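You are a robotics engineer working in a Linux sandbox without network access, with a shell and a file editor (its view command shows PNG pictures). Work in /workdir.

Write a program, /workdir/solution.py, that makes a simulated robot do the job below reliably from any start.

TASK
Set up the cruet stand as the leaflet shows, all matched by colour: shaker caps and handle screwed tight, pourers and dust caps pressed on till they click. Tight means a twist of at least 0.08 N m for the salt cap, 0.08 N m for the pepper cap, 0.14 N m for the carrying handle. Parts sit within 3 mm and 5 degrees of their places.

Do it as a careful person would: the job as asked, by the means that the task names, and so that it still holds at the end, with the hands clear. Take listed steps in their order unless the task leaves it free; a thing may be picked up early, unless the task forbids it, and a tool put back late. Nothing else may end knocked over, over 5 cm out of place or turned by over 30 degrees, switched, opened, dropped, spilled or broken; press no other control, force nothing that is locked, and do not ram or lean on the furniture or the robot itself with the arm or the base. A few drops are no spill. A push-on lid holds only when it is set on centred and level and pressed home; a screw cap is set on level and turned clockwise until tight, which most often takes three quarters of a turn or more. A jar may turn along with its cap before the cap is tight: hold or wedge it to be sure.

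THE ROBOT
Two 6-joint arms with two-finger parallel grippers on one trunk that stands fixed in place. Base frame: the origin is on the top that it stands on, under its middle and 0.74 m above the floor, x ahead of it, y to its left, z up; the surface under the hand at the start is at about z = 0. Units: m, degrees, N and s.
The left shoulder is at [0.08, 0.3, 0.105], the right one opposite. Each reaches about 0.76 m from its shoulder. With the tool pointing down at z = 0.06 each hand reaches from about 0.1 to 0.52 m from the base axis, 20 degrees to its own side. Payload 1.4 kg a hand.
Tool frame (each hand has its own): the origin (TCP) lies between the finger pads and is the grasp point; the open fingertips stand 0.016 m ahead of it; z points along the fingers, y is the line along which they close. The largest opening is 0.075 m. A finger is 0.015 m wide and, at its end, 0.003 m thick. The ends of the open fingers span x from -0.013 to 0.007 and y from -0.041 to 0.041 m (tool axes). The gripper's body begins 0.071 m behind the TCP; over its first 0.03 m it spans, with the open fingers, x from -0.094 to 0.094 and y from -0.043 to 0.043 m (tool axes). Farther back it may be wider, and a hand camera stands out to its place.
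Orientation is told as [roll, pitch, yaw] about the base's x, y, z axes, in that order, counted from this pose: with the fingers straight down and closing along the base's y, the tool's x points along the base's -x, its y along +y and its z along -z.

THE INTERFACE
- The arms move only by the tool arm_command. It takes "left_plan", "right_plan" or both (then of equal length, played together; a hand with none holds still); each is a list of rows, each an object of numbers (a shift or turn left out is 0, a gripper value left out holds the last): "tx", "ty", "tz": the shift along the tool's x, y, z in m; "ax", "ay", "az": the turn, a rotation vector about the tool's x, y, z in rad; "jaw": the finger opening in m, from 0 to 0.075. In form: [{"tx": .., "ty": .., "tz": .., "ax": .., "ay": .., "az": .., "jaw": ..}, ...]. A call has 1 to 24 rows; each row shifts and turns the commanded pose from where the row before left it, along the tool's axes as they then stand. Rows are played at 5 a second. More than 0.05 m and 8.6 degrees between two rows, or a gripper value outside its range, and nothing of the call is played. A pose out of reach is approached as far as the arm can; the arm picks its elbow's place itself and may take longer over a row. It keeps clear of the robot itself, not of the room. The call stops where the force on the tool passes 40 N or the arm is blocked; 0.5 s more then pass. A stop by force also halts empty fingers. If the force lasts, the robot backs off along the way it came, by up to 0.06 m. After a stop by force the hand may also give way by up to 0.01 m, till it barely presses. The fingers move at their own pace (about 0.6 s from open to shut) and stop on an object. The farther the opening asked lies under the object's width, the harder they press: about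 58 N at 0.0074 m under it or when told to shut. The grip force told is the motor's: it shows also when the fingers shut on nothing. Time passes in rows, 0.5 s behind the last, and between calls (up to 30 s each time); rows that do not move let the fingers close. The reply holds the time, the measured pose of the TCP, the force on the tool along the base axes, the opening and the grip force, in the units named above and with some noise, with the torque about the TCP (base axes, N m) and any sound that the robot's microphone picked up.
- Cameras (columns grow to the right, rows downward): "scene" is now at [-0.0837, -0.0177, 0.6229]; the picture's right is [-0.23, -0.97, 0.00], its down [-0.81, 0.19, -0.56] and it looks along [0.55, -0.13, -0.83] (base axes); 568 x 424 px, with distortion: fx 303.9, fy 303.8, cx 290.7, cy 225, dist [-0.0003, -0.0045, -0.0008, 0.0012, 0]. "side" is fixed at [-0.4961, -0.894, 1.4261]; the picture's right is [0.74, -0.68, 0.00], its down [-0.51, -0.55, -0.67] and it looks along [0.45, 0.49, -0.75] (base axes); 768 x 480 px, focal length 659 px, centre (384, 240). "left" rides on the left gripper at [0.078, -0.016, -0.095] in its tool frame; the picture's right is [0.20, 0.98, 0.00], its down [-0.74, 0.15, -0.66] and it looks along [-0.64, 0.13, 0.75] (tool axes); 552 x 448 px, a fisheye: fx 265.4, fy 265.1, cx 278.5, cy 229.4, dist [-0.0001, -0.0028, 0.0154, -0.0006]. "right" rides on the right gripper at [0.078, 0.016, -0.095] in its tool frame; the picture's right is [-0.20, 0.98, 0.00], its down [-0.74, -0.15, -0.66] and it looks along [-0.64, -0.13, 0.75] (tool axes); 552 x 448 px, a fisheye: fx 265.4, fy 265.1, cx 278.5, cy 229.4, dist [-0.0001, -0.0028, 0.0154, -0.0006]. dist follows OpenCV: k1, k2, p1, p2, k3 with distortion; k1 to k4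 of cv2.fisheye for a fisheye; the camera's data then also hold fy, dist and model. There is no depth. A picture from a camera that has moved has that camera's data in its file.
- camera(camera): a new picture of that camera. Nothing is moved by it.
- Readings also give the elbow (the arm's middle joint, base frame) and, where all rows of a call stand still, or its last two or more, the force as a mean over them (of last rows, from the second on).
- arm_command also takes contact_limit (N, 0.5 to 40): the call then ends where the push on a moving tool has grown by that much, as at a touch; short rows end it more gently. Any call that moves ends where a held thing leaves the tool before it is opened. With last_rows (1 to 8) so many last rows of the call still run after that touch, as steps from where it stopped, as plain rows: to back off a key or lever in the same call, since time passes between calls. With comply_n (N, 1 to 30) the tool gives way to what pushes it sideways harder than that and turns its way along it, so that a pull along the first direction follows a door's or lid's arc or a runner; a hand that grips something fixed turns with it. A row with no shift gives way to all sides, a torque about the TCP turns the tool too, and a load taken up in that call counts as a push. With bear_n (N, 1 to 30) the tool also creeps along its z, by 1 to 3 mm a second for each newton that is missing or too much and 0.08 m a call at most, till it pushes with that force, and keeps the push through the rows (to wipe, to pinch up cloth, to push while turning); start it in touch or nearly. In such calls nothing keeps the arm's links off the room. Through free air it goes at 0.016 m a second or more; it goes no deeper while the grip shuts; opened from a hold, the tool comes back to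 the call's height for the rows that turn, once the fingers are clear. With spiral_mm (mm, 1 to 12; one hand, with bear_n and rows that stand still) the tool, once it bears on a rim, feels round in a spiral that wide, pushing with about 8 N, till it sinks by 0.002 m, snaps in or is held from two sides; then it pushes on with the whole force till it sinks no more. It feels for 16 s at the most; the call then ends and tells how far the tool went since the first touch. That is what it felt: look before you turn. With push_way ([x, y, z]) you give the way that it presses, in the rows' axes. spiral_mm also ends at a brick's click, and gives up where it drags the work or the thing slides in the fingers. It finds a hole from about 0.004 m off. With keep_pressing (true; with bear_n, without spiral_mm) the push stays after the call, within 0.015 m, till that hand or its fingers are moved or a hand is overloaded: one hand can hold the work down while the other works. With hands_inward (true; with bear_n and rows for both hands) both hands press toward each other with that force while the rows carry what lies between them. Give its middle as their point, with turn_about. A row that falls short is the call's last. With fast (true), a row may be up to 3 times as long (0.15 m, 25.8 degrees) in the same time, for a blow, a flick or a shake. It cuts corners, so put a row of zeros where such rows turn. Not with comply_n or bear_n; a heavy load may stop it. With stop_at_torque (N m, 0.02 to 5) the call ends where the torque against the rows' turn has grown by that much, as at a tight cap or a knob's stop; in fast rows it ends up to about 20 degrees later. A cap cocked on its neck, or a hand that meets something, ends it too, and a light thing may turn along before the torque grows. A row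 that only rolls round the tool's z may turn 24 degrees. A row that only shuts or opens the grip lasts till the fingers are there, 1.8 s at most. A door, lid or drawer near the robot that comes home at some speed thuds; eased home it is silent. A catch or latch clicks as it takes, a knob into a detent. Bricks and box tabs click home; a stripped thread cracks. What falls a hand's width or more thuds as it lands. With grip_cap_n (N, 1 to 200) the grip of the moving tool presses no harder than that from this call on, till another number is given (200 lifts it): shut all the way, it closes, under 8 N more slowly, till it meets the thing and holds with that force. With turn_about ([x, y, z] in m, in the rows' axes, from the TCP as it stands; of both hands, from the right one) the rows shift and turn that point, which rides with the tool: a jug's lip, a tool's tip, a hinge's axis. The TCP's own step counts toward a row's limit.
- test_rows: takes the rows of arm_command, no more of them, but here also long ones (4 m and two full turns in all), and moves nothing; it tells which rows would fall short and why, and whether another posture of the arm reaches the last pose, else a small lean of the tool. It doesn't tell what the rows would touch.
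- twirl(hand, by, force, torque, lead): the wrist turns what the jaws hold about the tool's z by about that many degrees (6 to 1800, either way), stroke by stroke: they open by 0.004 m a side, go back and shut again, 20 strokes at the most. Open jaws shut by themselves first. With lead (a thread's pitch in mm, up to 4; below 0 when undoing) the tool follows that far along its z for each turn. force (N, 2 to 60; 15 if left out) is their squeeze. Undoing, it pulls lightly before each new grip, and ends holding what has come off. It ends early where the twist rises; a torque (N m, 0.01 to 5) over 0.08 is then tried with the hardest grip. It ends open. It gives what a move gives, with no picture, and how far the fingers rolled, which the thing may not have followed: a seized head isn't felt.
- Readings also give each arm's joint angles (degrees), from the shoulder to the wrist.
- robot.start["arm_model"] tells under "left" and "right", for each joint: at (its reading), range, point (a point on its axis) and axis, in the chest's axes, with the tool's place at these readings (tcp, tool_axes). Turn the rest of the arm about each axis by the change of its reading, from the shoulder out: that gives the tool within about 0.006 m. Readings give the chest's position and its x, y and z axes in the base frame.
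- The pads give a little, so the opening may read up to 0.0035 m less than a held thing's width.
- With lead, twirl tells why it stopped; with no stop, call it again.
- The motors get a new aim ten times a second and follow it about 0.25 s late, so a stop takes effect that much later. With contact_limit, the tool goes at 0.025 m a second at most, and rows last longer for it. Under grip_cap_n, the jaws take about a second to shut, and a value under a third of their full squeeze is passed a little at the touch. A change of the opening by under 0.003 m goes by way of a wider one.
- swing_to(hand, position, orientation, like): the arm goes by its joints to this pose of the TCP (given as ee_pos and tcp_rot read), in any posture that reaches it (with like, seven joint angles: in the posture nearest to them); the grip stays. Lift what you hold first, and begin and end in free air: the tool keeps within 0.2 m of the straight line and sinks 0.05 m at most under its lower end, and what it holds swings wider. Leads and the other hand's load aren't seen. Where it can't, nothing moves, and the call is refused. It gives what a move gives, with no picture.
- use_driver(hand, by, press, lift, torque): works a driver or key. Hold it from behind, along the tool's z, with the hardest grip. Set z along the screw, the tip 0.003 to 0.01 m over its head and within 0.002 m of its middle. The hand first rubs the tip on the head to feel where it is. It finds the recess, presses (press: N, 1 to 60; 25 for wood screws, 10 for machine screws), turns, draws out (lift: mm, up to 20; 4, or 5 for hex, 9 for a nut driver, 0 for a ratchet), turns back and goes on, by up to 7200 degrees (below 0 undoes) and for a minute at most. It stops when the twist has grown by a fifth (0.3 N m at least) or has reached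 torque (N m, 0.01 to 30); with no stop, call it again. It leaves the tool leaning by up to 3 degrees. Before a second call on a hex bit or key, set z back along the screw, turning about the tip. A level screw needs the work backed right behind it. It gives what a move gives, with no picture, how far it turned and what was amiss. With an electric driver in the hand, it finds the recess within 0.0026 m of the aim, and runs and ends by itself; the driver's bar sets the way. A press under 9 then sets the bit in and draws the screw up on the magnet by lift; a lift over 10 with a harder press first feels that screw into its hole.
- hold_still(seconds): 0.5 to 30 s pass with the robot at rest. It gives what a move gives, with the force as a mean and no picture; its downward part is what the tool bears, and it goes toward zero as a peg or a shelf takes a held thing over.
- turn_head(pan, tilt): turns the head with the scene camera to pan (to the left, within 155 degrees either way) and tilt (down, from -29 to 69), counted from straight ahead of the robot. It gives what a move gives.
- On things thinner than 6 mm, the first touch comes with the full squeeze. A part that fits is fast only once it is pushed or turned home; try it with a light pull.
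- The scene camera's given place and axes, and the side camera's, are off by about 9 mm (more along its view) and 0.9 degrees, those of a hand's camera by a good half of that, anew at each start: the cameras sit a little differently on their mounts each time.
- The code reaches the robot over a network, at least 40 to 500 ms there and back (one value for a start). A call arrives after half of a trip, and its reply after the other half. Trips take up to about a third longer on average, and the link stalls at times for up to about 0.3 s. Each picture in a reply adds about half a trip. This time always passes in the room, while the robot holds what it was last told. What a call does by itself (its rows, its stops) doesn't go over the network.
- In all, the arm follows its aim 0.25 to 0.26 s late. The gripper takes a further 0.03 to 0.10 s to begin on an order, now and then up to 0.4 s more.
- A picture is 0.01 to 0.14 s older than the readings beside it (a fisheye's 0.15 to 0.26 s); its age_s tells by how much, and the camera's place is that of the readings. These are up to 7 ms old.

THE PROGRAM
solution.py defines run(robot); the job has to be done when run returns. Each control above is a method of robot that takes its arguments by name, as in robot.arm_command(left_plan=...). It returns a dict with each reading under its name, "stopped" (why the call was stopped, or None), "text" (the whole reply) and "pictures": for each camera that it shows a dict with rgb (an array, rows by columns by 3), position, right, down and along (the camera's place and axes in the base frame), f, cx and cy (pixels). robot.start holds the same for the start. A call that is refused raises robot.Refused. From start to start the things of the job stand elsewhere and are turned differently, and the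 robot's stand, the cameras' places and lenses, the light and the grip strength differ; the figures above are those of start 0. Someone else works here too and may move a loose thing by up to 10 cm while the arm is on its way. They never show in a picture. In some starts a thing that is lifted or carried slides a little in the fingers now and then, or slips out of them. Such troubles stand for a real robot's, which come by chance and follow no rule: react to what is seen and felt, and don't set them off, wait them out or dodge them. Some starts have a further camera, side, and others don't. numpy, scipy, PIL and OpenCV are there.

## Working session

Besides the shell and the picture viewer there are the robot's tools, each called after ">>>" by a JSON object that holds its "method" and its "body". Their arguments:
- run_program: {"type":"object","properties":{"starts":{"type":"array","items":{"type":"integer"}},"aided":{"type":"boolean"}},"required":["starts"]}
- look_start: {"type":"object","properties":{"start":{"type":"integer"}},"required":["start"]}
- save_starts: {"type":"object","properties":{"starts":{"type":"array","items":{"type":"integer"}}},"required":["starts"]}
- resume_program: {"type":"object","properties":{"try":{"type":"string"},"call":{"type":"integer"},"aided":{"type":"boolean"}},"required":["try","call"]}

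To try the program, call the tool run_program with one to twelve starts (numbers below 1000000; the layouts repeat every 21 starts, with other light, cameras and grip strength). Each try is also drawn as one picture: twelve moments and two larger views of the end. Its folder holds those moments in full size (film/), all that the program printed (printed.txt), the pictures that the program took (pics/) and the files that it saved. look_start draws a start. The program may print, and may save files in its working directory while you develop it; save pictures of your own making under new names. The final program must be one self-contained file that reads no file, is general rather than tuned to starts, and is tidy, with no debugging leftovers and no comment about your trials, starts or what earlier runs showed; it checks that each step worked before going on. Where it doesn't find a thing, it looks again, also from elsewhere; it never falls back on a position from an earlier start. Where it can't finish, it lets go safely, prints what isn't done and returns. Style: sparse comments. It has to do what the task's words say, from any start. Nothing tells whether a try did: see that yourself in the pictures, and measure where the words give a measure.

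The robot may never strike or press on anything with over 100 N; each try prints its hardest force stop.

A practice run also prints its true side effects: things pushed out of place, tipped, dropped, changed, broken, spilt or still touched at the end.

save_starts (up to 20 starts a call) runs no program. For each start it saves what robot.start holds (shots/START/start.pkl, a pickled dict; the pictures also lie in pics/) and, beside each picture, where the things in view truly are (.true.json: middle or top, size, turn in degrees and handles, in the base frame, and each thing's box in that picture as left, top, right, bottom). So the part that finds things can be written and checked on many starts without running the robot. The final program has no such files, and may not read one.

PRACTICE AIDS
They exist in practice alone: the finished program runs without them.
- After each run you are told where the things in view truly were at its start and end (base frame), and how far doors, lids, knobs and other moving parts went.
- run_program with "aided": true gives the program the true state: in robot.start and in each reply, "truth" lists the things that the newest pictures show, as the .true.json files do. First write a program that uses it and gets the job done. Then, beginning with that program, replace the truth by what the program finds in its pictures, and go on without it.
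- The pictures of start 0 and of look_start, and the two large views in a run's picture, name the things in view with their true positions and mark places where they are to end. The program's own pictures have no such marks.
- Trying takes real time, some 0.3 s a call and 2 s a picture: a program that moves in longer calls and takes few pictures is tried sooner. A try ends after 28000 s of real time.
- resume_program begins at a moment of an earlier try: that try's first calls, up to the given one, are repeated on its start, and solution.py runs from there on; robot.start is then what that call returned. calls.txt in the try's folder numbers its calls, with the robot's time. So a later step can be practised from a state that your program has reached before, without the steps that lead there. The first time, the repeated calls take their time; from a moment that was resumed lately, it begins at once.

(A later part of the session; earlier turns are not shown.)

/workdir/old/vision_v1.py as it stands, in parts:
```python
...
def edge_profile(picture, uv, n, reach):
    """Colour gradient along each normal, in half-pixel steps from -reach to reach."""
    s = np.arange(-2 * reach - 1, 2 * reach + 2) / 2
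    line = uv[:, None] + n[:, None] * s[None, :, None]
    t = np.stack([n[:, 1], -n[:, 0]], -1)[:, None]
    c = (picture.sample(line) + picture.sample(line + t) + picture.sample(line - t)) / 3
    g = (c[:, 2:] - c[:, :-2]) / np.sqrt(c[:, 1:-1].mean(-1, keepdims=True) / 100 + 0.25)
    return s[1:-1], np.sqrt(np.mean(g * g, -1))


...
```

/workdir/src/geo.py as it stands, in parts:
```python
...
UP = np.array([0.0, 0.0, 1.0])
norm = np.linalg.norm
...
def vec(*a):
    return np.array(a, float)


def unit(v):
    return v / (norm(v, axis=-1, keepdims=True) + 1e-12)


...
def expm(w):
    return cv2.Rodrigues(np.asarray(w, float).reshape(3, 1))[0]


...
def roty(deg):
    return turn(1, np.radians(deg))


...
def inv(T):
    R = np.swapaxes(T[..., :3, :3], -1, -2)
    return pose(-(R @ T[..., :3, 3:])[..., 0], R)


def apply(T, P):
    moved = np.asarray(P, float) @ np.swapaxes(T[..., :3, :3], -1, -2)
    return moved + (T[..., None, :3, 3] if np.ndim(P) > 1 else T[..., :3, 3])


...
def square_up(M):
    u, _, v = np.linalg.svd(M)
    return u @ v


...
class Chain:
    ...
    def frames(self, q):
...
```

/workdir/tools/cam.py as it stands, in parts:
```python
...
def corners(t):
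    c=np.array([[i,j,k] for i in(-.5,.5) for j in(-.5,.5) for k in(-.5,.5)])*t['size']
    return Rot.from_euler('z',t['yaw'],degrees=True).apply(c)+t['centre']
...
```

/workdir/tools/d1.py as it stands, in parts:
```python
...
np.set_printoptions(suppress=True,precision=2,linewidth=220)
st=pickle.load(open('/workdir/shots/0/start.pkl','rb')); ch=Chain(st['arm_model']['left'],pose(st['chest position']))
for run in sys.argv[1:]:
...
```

View /workdir/out/m.png

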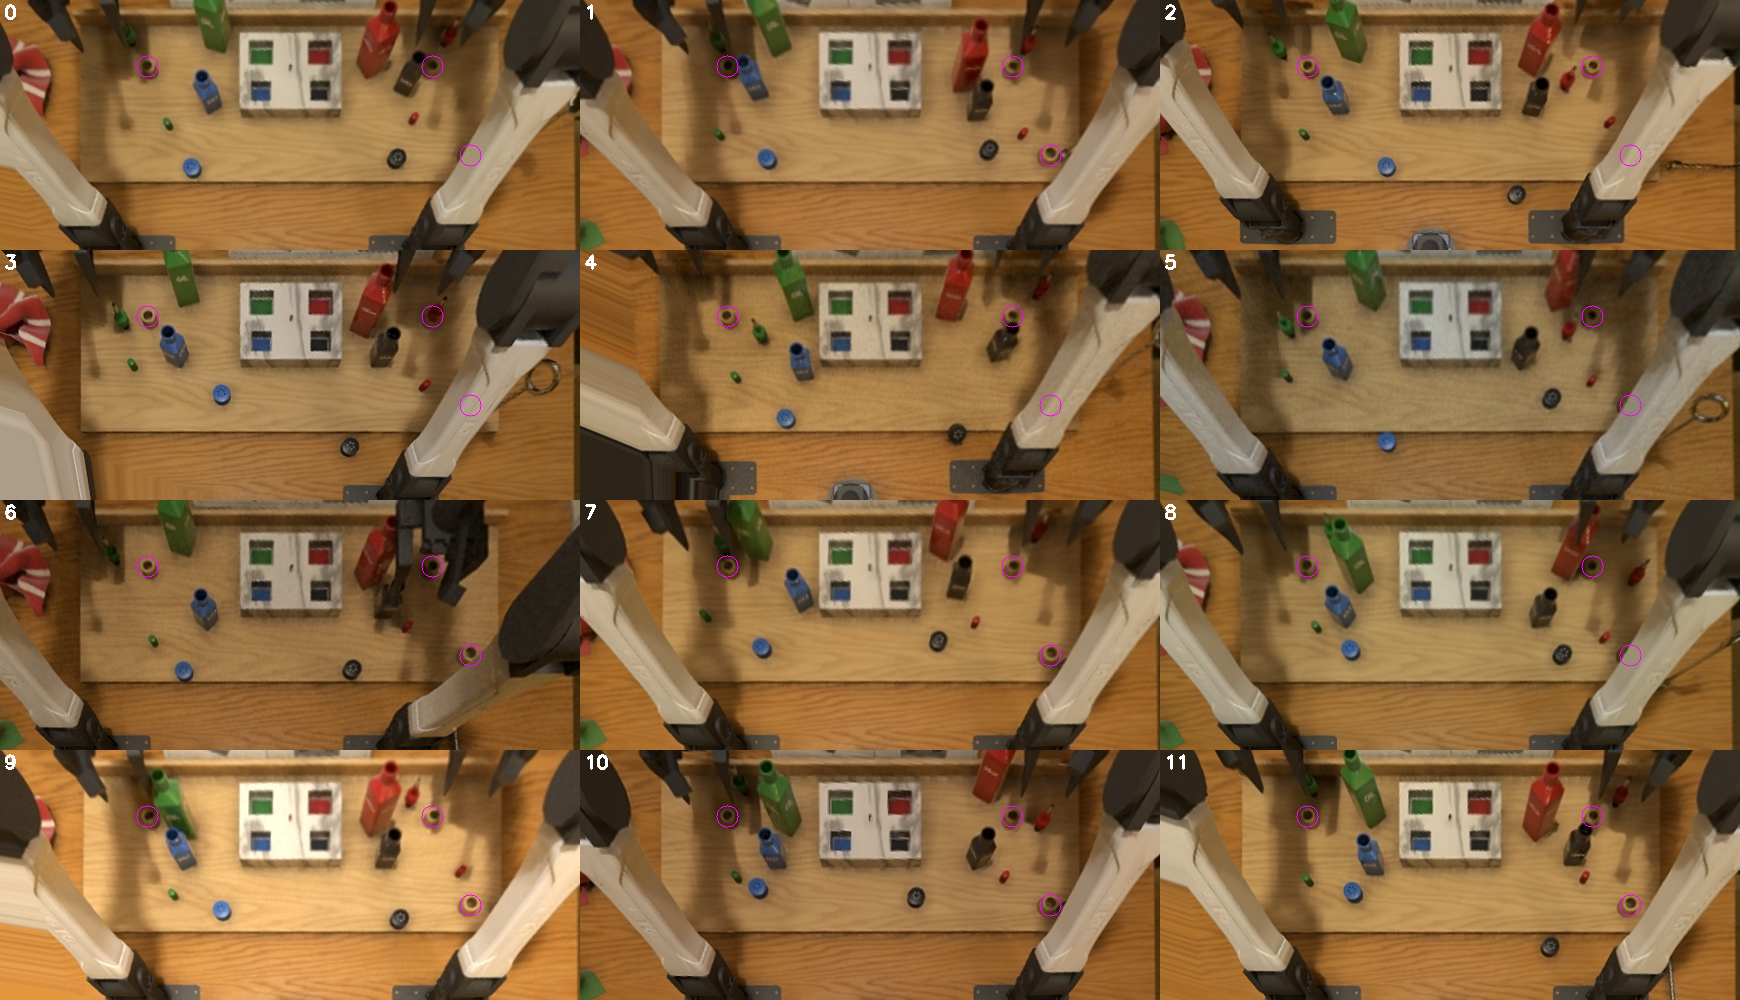

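```bash
cd /workdir
cat > src/vision.py <<'EOF'


# ---- Pictures and outlines

GREEN, RED, BLUE, DARK, WHITE, METAL, PLAIN = range(7)


def ramp(x, a, b):
    return np.clip((x - a) / (b - a), 0, 1)


def blur(image, sigma):
    return cv2.GaussianBlur(image, (0, 0), sigma)


class Picture:
    def __init__(self, data):
        self.rgb = blur(np.ascontiguousarray(data['rgb'][:, :, :3]).astype(np.float32), 0.7)
        self.size = vec(self.rgb.shape[1], self.rgb.shape[0])
        self.focal = vec(data['f'], data.get('fy', data['f']))
        self.centre = vec(data['cx'], data['cy']) - 0.5
        self.dist = np.r_[data.get('dist', []), np.zeros(5)][:5]
        self.fisheye = data.get('model') == 'fisheye'
        self.given = pose(data['position'], square_up(np.array([data['right'], data['down'], data['along']]).T))
        self.maps = {}

    def project(self, P):
        x, y, z, d = P[..., 0], P[..., 1], P[..., 2], self.dist
        if self.fisheye:
            r = np.hypot(x, y) + 1e-12
            t = np.arctan2(r, z)
            s = np.minimum(t * t, 2.0)
            k = t * (1 + s * (d[0] + s * (d[1] + s * (d[2] + s * d[3])))) / r
            a, b = x * k, y * k
        else:
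            z = np.maximum(z, 1e-4)
            x, y = x / z, y / z
            s = np.minimum(x * x + y * y, 4.0)
            k = 1 + s * (d[0] + s * (d[1] + s * d[4]))
            a = x * k + 2 * d[2] * x * y + d[3] * (s + 2 * x * x)
            b = y * k + d[2] * (s + 2 * y * y) + 2 * d[3] * x * y
        return np.stack([a, b], -1) * self.focal + self.centre

    def rays(self, uv):
        goal = (np.asarray(uv, float) - self.centre) / self.focal
        m = goal.copy()
        for _ in range(6):
            r = norm(m, axis=-1, keepdims=True) + 1e-12
            P = np.concatenate([m * np.sin(r) / r, np.cos(r)] if self.fisheye else [m, np.ones_like(r)], -1)
            m = m + goal - (self.project(P) - self.centre) / self.focal
        return unit(P)

    def covers(self, uv, margin=4):
        inside = np.all((uv > margin) & (uv < self.size - 1 - margin), -1)
        return inside & (norm(uv - self.centre, axis=-1) < 1.06 * self.focal[0] - margin) if self.fisheye else inside

    def sample(self, uv, image):
        at = uv.reshape(len(uv), -1, 2).astype(np.float32)
        out = cv2.remap(image, at, None, cv2.INTER_LINEAR, borderMode=cv2.BORDER_REPLICATE)
        return out.reshape(uv.shape[:-1] + image.shape[2:])

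    def colour(self, which):
        """How much each pixel looks like that colour, from 0 to 1."""
        if not self.maps:
            r, g, b = cv2.split(np.log(self.rgb + 8))
            hue, cold, light = 1.5 * g - r - 0.5 * b, b - r, np.maximum(np.maximum(r, g), b)
            light = light - np.percentile(light[::4, ::4], 80)
            green, red, blue = ramp(hue, 0.06, 0.22), ramp(-hue, 0.14, 0.32), ramp(cold, -0.45, 0.05)
            grey = (1 - green) * (1 - red) * ramp(cold, 0.25, 0.0)
            self.maps = {GREEN: green, RED: red, BLUE: blue * np.maximum(ramp(light, -0.1, -0.4), ramp(cold, -0.1, 0.15)),
                         DARK: grey * ramp(light + 0.5 * np.clip(-cold - 0.3, 0, 0.6), -0.25, -0.65),
                         WHITE: grey * ramp(cold, -0.62, -0.42) * ramp(light, -0.7, -0.3),
                         METAL: ramp(norm(cv2.merge([c - cv2.medianBlur(c, 5) for c in (r, g, b)]), axis=2), 0.03, 0.25)}
        return self.maps[which]

    def gradient(self, uv, n, reach):
        """Colour gradient along each normal, in half-pixel steps from -reach to reach."""
        s = np.arange(-2 * reach - 1, 2 * reach + 2) / 2
        line = uv[:, None] + n[:, None] * s[None, :, None]
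        along = np.stack([n[:, 1], -n[:, 0]], -1)[:, None]
        c = sum(self.sample(line + k * along, self.rgb) for k in (-1, 0, 1)) / 3
        g = (c[:, 2:] - c[:, :-2]) / np.sqrt(c[:, 1:-1].mean(-1, keepdims=True) / 100 + 0.25)
        return s[1:-1], np.sqrt(np.mean(g * g, -1))

    def edges(self, uv, n, reach):
        """Offsets and strengths (0 to 1) of the strongest edges along each normal."""
        s, g = self.gradient(uv, n, reach)
        a, b, c = g[:, :-2], g[:, 1:-1], g[:, 2:]
        strength = np.where((b > a) & (b >= c), b * b / (b * b + 25), 0)
        offset = s[1:-1] + 0.25 * (a - c) / np.minimum(a - 2 * b + c, -1e-6)
        best = np.argsort(-strength, 1)[:, :4]
        return np.take_along_axis(offset, best, 1), np.take_along_axis(strength, best, 1)


def circle(r, z, at=(0, 0), n=24):
    a = np.arange(n) * 2 * np.pi / n
    return np.c_[at[0] + r * np.cos(a), at[1] + r * np.sin(a), np.full(n, z)]


def rectangle(hx, hy, z, at=(0, 0), corner=0.0):
    return np.array([[at[0] + sx * (hx - corner) + corner * np.cos(a), at[1] + sy * (hy - corner) + corner * np.sin(a), z]
                     for k, (sx, sy) in enumerate(((1, 1), (-1, 1), (-1, -1), (1, -1)))
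                     for a in np.radians(90 * k + np.linspace(0, 90, 4 if corner else 1))])


class Shape:
    """Convex solids that give outlines, hide what lies behind them and stand in the way. Built in mm."""

    def __init__(self):
        self.solids, self.blocks = [], []
        self.edges, self.corners = np.zeros((0, 15)), np.zeros((0, 3))

    def solid(self, *rings, colour=PLAIN, weight=1.0, crease=0.0, keep=None):
        P = np.vstack(rings) / 1000
        hull = ConvexHull(P)
        self.solids.append((np.unique(hull.equations.round(7), axis=0), P.mean(0), norm(P - P.mean(0), axis=1).max()))
        self.corners = np.vstack([self.corners, P[hull.vertices]])
        self.middle = (self.corners.min(0) + self.corners.max(0)) / 2
        self.radius = norm(self.corners - self.middle, axis=1).max()
        rows = []
        for i, face in enumerate(hull.simplices):
            for k, j in enumerate(hull.neighbors[i]):
                a, b, ends = hull.equations[i, :3], hull.equations[j, :3], (P[face[k - 1]], P[face[k - 2]])
                if i < j and a @ b < 0.99999 and weight and (keep is None or keep(*ends)):
                    rows.append(np.r_[ends[0], ends[1], a, b, weight, crease * (a @ b < 0.75), colour])
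        self.edges = np.vstack([self.edges] + rows)
        return self

    def block(self, low, high, is_round=False):
        self.blocks.append((np.add(low, high) / 2000, np.subtract(high, low) / 2000, is_round))
        return self

    def box(self, low, high, **look):
        middle, half = np.add(low, high) / 2, np.subtract(high, low) / 2
        return self.block(low, high).solid(*[rectangle(*half[:2], z, middle) for z in (low[2], high[2])], **look)

    def round(self, r0, r1, z0, z1, at=(0, 0), **look):
        r = max(r0, r1)
        self.block((at[0] - r, at[1] - r, z0), (at[0] + r, at[1] + r, z1), True)
        return self.solid(circle(r0, z0, at), circle(r1, z1, at), **look)

    def lines(self, P, facing=UP, weight=1.0):
        rows = [np.r_[a, b, facing, facing, 0, weight, PLAIN] for a, b in zip(P / 1000, np.roll(P, -1, 0) / 1000)]
        self.edges = np.vstack([self.edges] + rows)
        return self

    def outline(self, eye, step):
        """Points on the edges that show from eye: place, direction, outward normal if any, weight and colour."""
        E = self.edges
        view = unit(eye - (E[:, :3] + E[:, 3:6]) / 2)
        f1, f2 = np.sum(view * E[:, 6:9], 1), np.sum(view * E[:, 9:12], 1)
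        w = np.where(f1 * f2 < 0, E[:, 12], np.where(np.minimum(f1, f2) > 0.12, E[:, 13], 0))
        E, view, rim, w = E[w > 0], view[w > 0], (f1 * f2 < 0)[w > 0], w[w > 0]
        d = E[:, 3:6] - E[:, :3]
        across = np.cross(d, view)
        length = norm(across, axis=1)
        sign = np.where(np.sum(across * (E[:, 6:9] + E[:, 9:12]), 1) < 0, -1.0, 1.0)[:, None]
        ends = np.cumsum(length)
        s = np.arange(step / 2, length.sum(), step)
        i = np.minimum(np.searchsorted(ends, s), len(ends) - 1)
        P = E[i, 3:6] - d[i] * ((ends[i] - s) / length[i])[:, None]
        shown = ~self.hides(eye, P, -0.00025)
        P, i = P[shown], i[shown]
        outward = (unit(across) * sign * rim[:, None])[i]
        free = rim[i] & ~self.hides(eye, eye + 3 * (P + 0.001 * outward - eye))
        return P, unit(d * sign)[i], outward, w[i], np.where(free, E[i, 14], PLAIN).astype(int)

    def hides(self, eye, P, grow=0.0):
        hidden = np.zeros(len(P), bool)
        some = np.flatnonzero(passes(eye, P, self.middle[None], self.radius + abs(grow)))
        for planes, middle, radius in self.solids if len(some) else ():
            near = some[passes(eye, P[some], middle[None], radius + abs(grow)) & ~hidden[some]]
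            if len(near):
                rate = (P[near] - eye) @ planes[:, :3].T
                t = (grow - planes[:, :3] @ eye - planes[:, 3]) / np.where(np.abs(rate) < 1e-12, 1e-12, rate)
                enter = np.maximum(np.where(rate < 0, t, -np.inf).max(1), 0)
                hidden[near] = enter < np.minimum(np.where(rate >= 0, t, np.inf).min(1), 1)
        return hidden

    def distance(self, P):
        least = np.inf
        for middle, half, is_round in self.blocks:
            d = np.abs(P - middle)
            d = np.stack([np.hypot(d[:, 0], d[:, 1]), d[:, 2]], 1) - half[1:] if is_round else d - half
            least = np.minimum(least, norm(np.maximum(d, 0), axis=1) + np.minimum(d.max(1), 0))
        return least


def passes(eye, P, centres, radii):
    """Whether the line from eye to each point runs through any of the balls."""
    D, C = P - eye, centres - eye
    along, length = D @ C.T, np.sum(D * D, 1)[:, None]
    t = np.clip(along / (length + 1e-12), 0, 1)
    return np.any(np.sum(C * C, 1) - 2 * t * along + t * t * length < radii ** 2, 1)
EOF
cat > src/parts.py <<'EOF'


# ---- Shapes of the things and the robot, in mm

BOARD_TOP = 0.012
BASE_TOP = 0.028
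POCKET_FLOOR = 0.008
POCKETS = {'cruet': (36, 58, 23.5), 'shaker': (-40, 58, 19.5)}
HOLDERS = ((56.5, 285), (56.5, -285), (-120, -362))
BASE_ON_BOARD = pose((0.04, 0, BOARD_TOP))
FINGER = ((15, 6.2, -6, 2.7, 0.1), (-11.8, 6.5, -28.7, 7.3, 0.7), (-28, 6.5, -43.4, 14, 2),
          (-52, 6.5, -66.9, 24, 3.2), (-62, 7, -90, 25, 3.2))


def board_shape():
    s = Shape().box((-165, -430, 0), (165, 430, 12), weight=0.15).box((153, -430, 12), (165, 430, 37), weight=0)
    for at in HOLDERS:
        s.round(16, 12.5, 12, 29, at, weight=0)
    return s.block((228, -310, 0), (420, 290, 270))


def base_shape():
    s = Shape().box((-75, -100, 0), (75, 100, 28), colour=WHITE, weight=0.6, crease=0.8).round(3.3, 3.3, 28, 40, weight=0)
    for x, y, half in POCKETS.values():
        s.lines(rectangle(half, half, 28, (x, y))).lines(rectangle(half, half, 28, (x, -y)))
    return s


def bottle_shape(colour, half, body, shoulder, top, neck, mouth):
    s = Shape().block((-half, -half, 0), (half, half, (body + shoulder) / 2))
    s.solid(rectangle(half, half, 0, corner=3), rectangle(half, half, body, corner=3), circle(neck, shoulder), colour=colour)
    return s.round(neck, neck, shoulder, top, colour=colour, crease=0.7).lines(circle(mouth, top), weight=0.7)


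def cruet_shape(colour):
    return bottle_shape(colour, 22, 86, 100, 118, 12.6, 7.8)


def shaker_shape(colour):
    return bottle_shape(colour, 18, 47.5, 57.5, 70, 13.2, 10.2)


def cap_shape(colour):
    return Shape().round(17.4, 17.4, 0, 16, colour=colour, crease=0.5)


def dust_cap_shape(colour):
    return Shape().round(6.9, 6.9, 0, 20.5, colour=colour, crease=0.3)


def pourer_shape(colour):
    s = Shape().round(6.3, 7.7, 0, 14, colour=DARK).round(13, 13, 14, 26, colour=colour, crease=0.5)
    return s.round(5.6, 5.6, 26, 41, colour=colour, crease=0.5).round(3.5, 3.5, 41, 54, weight=0.7)


def handle_shape(colour):
    s = Shape().round(9.6, 9.6, 0, 18.5, colour=colour, crease=0.5).round(3.9, 3.9, 18.5, 151, colour=colour)
    tube = [apply(pose((0, 0, 176), roty(a)) @ pose((0, 0, 23), roty(90)), circle(3, 0, n=8)) for a in range(0, 361, 20)]
    for a, b in zip(tube, tube[1:]):
        way = unit(b.mean(0) - a.mean(0))
        s.solid(a, b, colour=colour, keep=lambda p, q: abs(unit(p - q) @ way) > 0.95)
    return s.block((-26, -3, 150), (26, 3, 202))


def finger_shape(side):
    s = Shape()
    levels = [np.array([[x, side * y, z] for x, y in ((front, inner), (front, outer), (back, inner), (back, inner + 3))])
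              for z, front, back, outer, inner in FINGER]
    for k in range(4):
        s.solid(levels[k], levels[k + 1], colour=DARK, weight=k < 3, keep=lambda p, q: abs(p[2] - q[2]) > 1e-4 or p[2] > 0)
    return s.solid(*[rectangle(50, 14, z, (-41, side * 13)) for z in (-55, -84)], weight=0)


def finger_balls():
    """Rows of x, y, z and radius that fill one finger, counted from its pad."""
    balls = []
    for z in (13.7, 9, 4, -2, -8, -15, -23, -32, -42, -52, -66):
        front, back, outer = [np.interp(-z, [-level[0] for level in FINGER], [level[k] for level in FINGER]) for k in (1, 2, 3)]
        r = outer / 2
        balls += [(x, r, z, r) for x in np.linspace(front - r, back + r, 3 + int((front - back) / (2.2 * r + 5)))]
    return np.array(balls) / 1000


FINGER_BALLS = finger_balls()
PALM = Shape().box((-96, -50, -100), (14, 50, -57), weight=0).round(32, 32, -190, -100, (-44, 0), weight=0)
PALM_BALLS = np.array([(x, y, -77, 19) for x in (-78, -54, -29, -4) for y in (-31, 0, 31)]
                      + [(-44, 0, z, 34) for z in (-105, -135, -166)] + [(-80, 0, -100, 22)]) / 1000
EOF
cat > src/belief.py <<'EOF'


# ---- What is known of the arms, the cameras and the things

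def skew(v):
    return np.cross(np.eye(3), v)


def spread(shift, height, tilt, yaw):
    """Standard deviations of a pose, from mm and degrees."""
    return np.r_[vec(shift, shift, height) / 1000, np.radians([tilt, tilt, yaw])]


class Body:
    """A shape with an uncertain pose, which may ride on an arm or on another body."""

    def __init__(self, belief, shape=None, name=''):
        self.belief, self.shape, self.name = belief, shape, name
        self.local, self.carrier = None, None
        self.span = belief.enrol(self, np.zeros(6))

    def pose(self):
        return self.local if self.carrier is None else self.carrier.pose() @ self.local

    def motion(self, at):
        """How a point riding on the body shifts, and how the body turns, with each unknown."""
        if self.carrier is None:
            G, R = np.zeros((6, len(self.belief.cov))), np.eye(3)
        else:
            G, R = self.carrier.motion(at), self.carrier.pose()[:3, :3]
        G[:, self.span] += np.block([[R, skew(self.pose()[:3, 3] - at) @ R], [0 * R, R]])
        return G

    def nudge(self, d):
        if self.local is not None:
            self.local = pose(self.local[:3, 3] + d[:3], expm(d[3:]) @ self.local[:3, :3])

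    def put(self, T, sigma, carrier=None):
        self.carrier, self.local = carrier, T if carrier is None else inv(carrier.pose()) @ T
        self.belief.cov[self.span] = self.belief.cov[:, self.span] = 0
        self.loosen(sigma)

    def loosen(self, sigma):
        self.belief.cov[self.span, self.span] += np.diag(np.square(sigma))

    def centre(self):
        return apply(self.pose(), self.shape.middle)

    def rides_on(self, other):
        return self.carrier is other or isinstance(self.carrier, Body) and self.carrier.rides_on(other)


class Linkage:
    """An arm as it truly stands: its readings plus errors that the pictures bring to light."""

    WANDER = np.radians([0.12, 0.12, 0.12, 0.2, 0.2, 0.25])
    MIDDLE = np.radians([0, 10, 100, 50, 0, 0])

    def __init__(self, belief, chain, q):
        self.belief, self.chain, self.q, self.errors = belief, chain, q, np.zeros(24)
        offsets, gains, sag = [1, 1, 1, 2.5, 2.5, 3], [0.4, 0.4, 0.4, 0.6, 0.6, 0.6], [0, 1.5, 1.5, 4, 4, 4]
        self.span = belief.enrol(self, np.r_[np.radians(offsets + gains + sag), self.WANDER])
        self.cached = None

    def basis(self, q):
        T, points, axes = self.chain.frames(q)
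        lever = np.cross(axes, apply(T, vec(-0.035, 0, -0.1)) - points)[:, 2]
        return np.hstack([np.eye(6), np.diag(q - self.MIDDLE), np.diag(lever), np.eye(6)])

    def error(self, q):
        return self.basis(q) @ self.errors

    def state(self):
        if self.cached is None:
            basis = self.basis(self.q)
            q = self.q + basis @ self.errors
            self.cached = (q, basis) + self.chain.frames(q)
        return self.cached

    def posture(self):
        return self.state()[0]

    def pose(self):
        return self.state()[2]

    def motion(self, at):
        _, basis, _, points, axes = self.state()
        G = np.zeros((6, len(self.belief.cov)))
        G[:, self.span] = np.vstack([np.cross(axes, at - points).T, axes.T]) @ basis
        return G

    def nudge(self, d):
        self.errors, self.cached = self.errors + d, None

    def moved_to(self, q):
        step = np.degrees(np.abs(q - self.q))
        kept = np.exp(-step / 25 - step.sum() / 400 - 0.1 * ramp(step, 0.15, 0.8))
        span, cov = slice(self.span.stop - 6, self.span.stop), self.belief.cov
        cov[span] *= kept[:, None]
        cov[:, span] *= kept
        cov[span, span] += np.diag(self.WANDER ** 2 * (1 - kept ** 2))
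        self.errors = np.r_[self.errors[:18], self.errors[18:] * kept]
        self.q, self.cached = q, None


class View:
    """A picture with its camera and the parts of the robot that stood in the way."""

    def __init__(self, picture, camera, shapes, balls):
        self.picture, self.camera, self.slack = picture, camera, 0.12
        eye = camera.pose()
        self.shapes, self.balls = [(s, inv(eye) @ T) for s, T in shapes], np.c_[apply(inv(eye), balls[:, :3]), balls[:, 3]]

    def pose(self):
        return self.camera.pose() if self.camera else self.anchor.pose() @ self.local

    def motion(self, at):
        return (self.camera or self.anchor).motion(at)

    def freeze(self, anchor):
        self.anchor, self.local, self.camera, self.slack = anchor, inv(anchor.pose()) @ self.pose(), None, 0.8

    def shows(self, P, bodies, own=None):
        """Which of the points lie in the picture with nothing in front of them."""
        T = self.pose()
        Pc = apply(inv(T), P)
        shown = self.picture.covers(self.picture.project(Pc)) & (Pc[:, 2] > 0.01)
        shown &= ~passes(np.zeros(3), Pc, self.balls[:, :3], self.balls[:, 3])
        for shape, M in self.shapes + [(b.shape, inv(T) @ b.pose()) for b in bodies]:
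            if shape is not own and shown.any():
                back = inv(M)
                shown[shown] = ~shape.hides(back[:3, 3], apply(back, Pc[shown]), 0.0006)
        return shown


class Sighting:
    """The outline of one shape in one view."""

    def __init__(self, view, shape, T, others, step=2.5):
        self.view, self.shape = view, shape
        eye = apply(inv(T), view.pose()[:3, 3])
        self.scale = view.picture.focal[0] / max(norm(eye - shape.middle), 0.06)
        self.spacing = max(step, shape.radius * self.scale / 30)
        traced = shape.outline(eye, self.spacing / self.scale)
        shown = view.shows(apply(T, traced[0]), others, shape)
        self.P, self.D, self.outward, self.w, self.colours = [a[shown] for a in traced]
        self.share = self.w.sum() / max(traced[3].sum(), 1e-9)
        self.support = self.filled = self.contrast = 0.0

    def place(self, T):
        picture, M = self.view.picture, inv(self.view.pose()) @ T
        self.uv = picture.project(apply(M, self.P))
        t = unit(picture.project(apply(M, self.P + 1e-4 * self.D)) - self.uv)
        self.n = np.stack([-t[:, 1], t[:, 0]], 1)
        return self

    def slopes(self, T, at):
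        """How each point's pixel moves as the shape shifts and turns about at."""
        P, back = apply(T, self.P), inv(self.view.pose())
        G = np.stack([self.view.picture.project(apply(back, P + 1e-5 * e)) - self.uv for e in np.eye(3)], -1) / 1e-5
        return np.concatenate([G, np.cross((P - at)[:, None], G)], -1)

    def colouring(self, shifts, depth=2.0):
        """For each shift in the picture, how much of the shape's colour lies just inside and outside the outline."""
        inside, outside, total = np.zeros(len(shifts)), np.zeros(len(shifts)), 1e-9
        for colour in set(self.colours) - {PLAIN}:
            i = np.flatnonzero(self.colours == colour)
            at, n, image = self.uv[i, None] + shifts, self.n[i, None], self.view.picture.colour(colour)
            inner, outer = (0.7, 3.0) if colour == METAL else (depth, depth)
            inside += self.w[i] @ self.view.picture.sample(at - inner * n, image)
            outside += self.w[i] @ self.view.picture.sample(at + outer * n, image)
            total += self.w[i].sum()
        return inside / total, outside / total

    def judge(self):
        offsets, strengths = self.view.picture.edges(self.uv, self.n, 2)
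        self.support = self.w @ (strengths * np.exp(-0.5 * (offsets / 0.9) ** 2)).max(1) / self.w.sum()
        inside, outside = self.colouring(np.zeros((1, 2)))
        self.filled, self.contrast = inside[0], inside[0] - outside[0]
        return self


def grid(reach, step):
    line = np.arange(-int(reach / step), int(reach / step) + 1) * float(step)
    return np.stack(np.meshgrid(line, line), -1).reshape(-1, 2)


class Belief:
    """A Kalman filter over all bodies and linkages, fed with the edges in the pictures."""

    def __init__(self):
        self.cov, self.members = np.zeros((0, 0)), []

    def enrol(self, member, sigma):
        n = len(self.cov)
        self.cov = np.pad(self.cov, (0, len(sigma))) + np.diag(np.r_[np.zeros(n), np.square(sigma)])
        self.members.append(member)
        return slice(n, n + len(sigma))

    def nudge(self, d):
        for member in self.members:
            member.nudge(d[member.span])

    def save(self):
        return self.cov.copy(), [(m, {k: vars(m)[k] for k in ('local', 'carrier', 'errors', 'cached') if k in vars(m)}) for m in self.members]

    def restore(self, saved):
        self.cov = saved[0].copy()
        for member, values in saved[1]:
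            vars(member).update(values)

    def measure(self, G, miss, sigma):
        gain = self.cov @ G.T @ np.linalg.inv(G @ self.cov @ G.T + np.diag(np.square(sigma)))
        self.nudge(gain @ miss)
        self.cov -= gain @ G @ self.cov
        return gain @ miss

    def sightings(self, views, bodies, scene):
        found = []
        for view in views:
            for body in bodies:
                s = Sighting(view, body.shape, body.pose(), [b for b in scene if b is not body])
                if len(s.P) >= 8 and s.share > 0.1:
                    s.body = body
                    found.append(s.place(body.pose()))
        return found

    def linearise(self, s):
        T = s.body.pose()
        at = apply(T, s.P.mean(0))
        return s.place(T).slopes(T, at), s.body.motion(at) - s.view.motion(at)

    def catch(self, sightings):
        """Slide each outline onto its colour, so that the fit to the edges starts near enough."""
        prior, total = self.cov.copy(), np.zeros(len(self.cov))
        for s in sorted(sightings, key=lambda s: -np.sum(s.colours != PLAIN) * s.share):
            A, G = self.linearise(s)
            G = A.mean(0) @ G
            C = G @ self.cov @ G.T + np.eye(2) * (s.view.slack ** 2 + 0.3)
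            sigma = np.sqrt(np.linalg.eigvalsh(C)[1])
            if sigma > 1.6 and np.sum(s.colours != PLAIN) >= 6:
                shifts = grid(min(3.5 * sigma, 70), max(1, sigma / 6))
                inside, outside = s.colouring(shifts, np.clip(sigma / 3, 1.5, max(1.5, s.scale * s.shape.radius / 6)))
                score = inside - outside - 0.015 * np.sum(shifts @ np.linalg.inv(C) * shifts, 1)
                if score.max() > 0.15:
                    total += self.measure(G, shifts[score.argmax()], np.full(2, 1.0 + sigma / 12))
        self.cov = prior
        return total

    def fit(self, sightings, total, reaches):
        """Iterated update on the edges; returns the whole change of the unknowns and their new covariance."""
        n = len(self.cov)
        for reach in reaches:
            terms = []
            for s in sightings:
                A, G = self.linearise(s)
                J = np.c_[np.einsum('ij,ijk->ik', s.n, A), s.n, np.sum(s.outward ** 2, 1)]
                loose = np.hypot(vec(s.view.slack, s.view.slack, 0.3), 0.00012 * s.scale)
                terms.append((J, G, np.diag(np.r_[np.zeros(6), loose ** -2]), s.w, *s.view.picture.edges(s.uv, s.n, reach)))
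            guesses = np.zeros((len(terms), 9))
            for width in np.geomspace(reach / 2, max(0.7, reach / 5), 3):
                H, b, kept = np.zeros((n, n)), np.zeros(n), []
                for (J, G, slack, w, offsets, strengths), y in zip(terms, guesses):
                    score = strengths * np.exp(-0.5 * ((offsets - (J @ y)[:, None]) / width) ** 2)
                    chosen = np.take_along_axis(offsets, score.argmax(1)[:, None], 1)[:, 0]
                    weighted = J.T * (w * score.max(1) / width ** 2)
                    h, g = weighted @ J + slack, weighted @ chosen
                    own = np.linalg.solve(h[6:, 6:], np.c_[h[6:, :6], g[6:]])
                    reduced = np.c_[h[:6, :6], g[:6]] - h[:6, 6:] @ own
                    H += G.T @ reduced[:, :6] @ G
                    b += G.T @ reduced[:, 6]
                    kept.append(own)
                cov = np.linalg.solve(np.eye(n) + self.cov @ H, self.cov)
                step = cov @ (b + H @ total) - total
                for k, (term, own) in enumerate(zip(terms, kept)):
                    y = term[1] @ step
                    guesses[k] = np.r_[y, own[:, 6] - own[:, :6] @ y]
            self.nudge(step)
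            total = total + step
        return total, (cov + cov.T) / 2

    def align(self, views, bodies, scene):
        """Bring the estimate in line with the views; returns every sighting, judged."""
        total = self.catch(self.sightings(views, bodies, scene))
        sightings = self.sightings(views, bodies, scene)
        if not sightings:
            return []
        total = self.fit(sightings, total, (6, 4))[0]
        sightings = [s.judge() for s in self.sightings(views, bodies, scene)]
        trusted = [s for s in sightings if plausible(s)]
        if trusted:
            self.cov = self.fit(trusted, total, (3, 2))[1]
        else:
            self.nudge(-total)
        return [s.place(s.body.pose()).judge() for s in sightings]


def plausible(s):
    coloured = np.sum(s.colours < WHITE) >= 6
    return s.support > 0.3 and s.filled > 0.35 if coloured else s.support > 0.22
EOF
```

```text
(no output)
```

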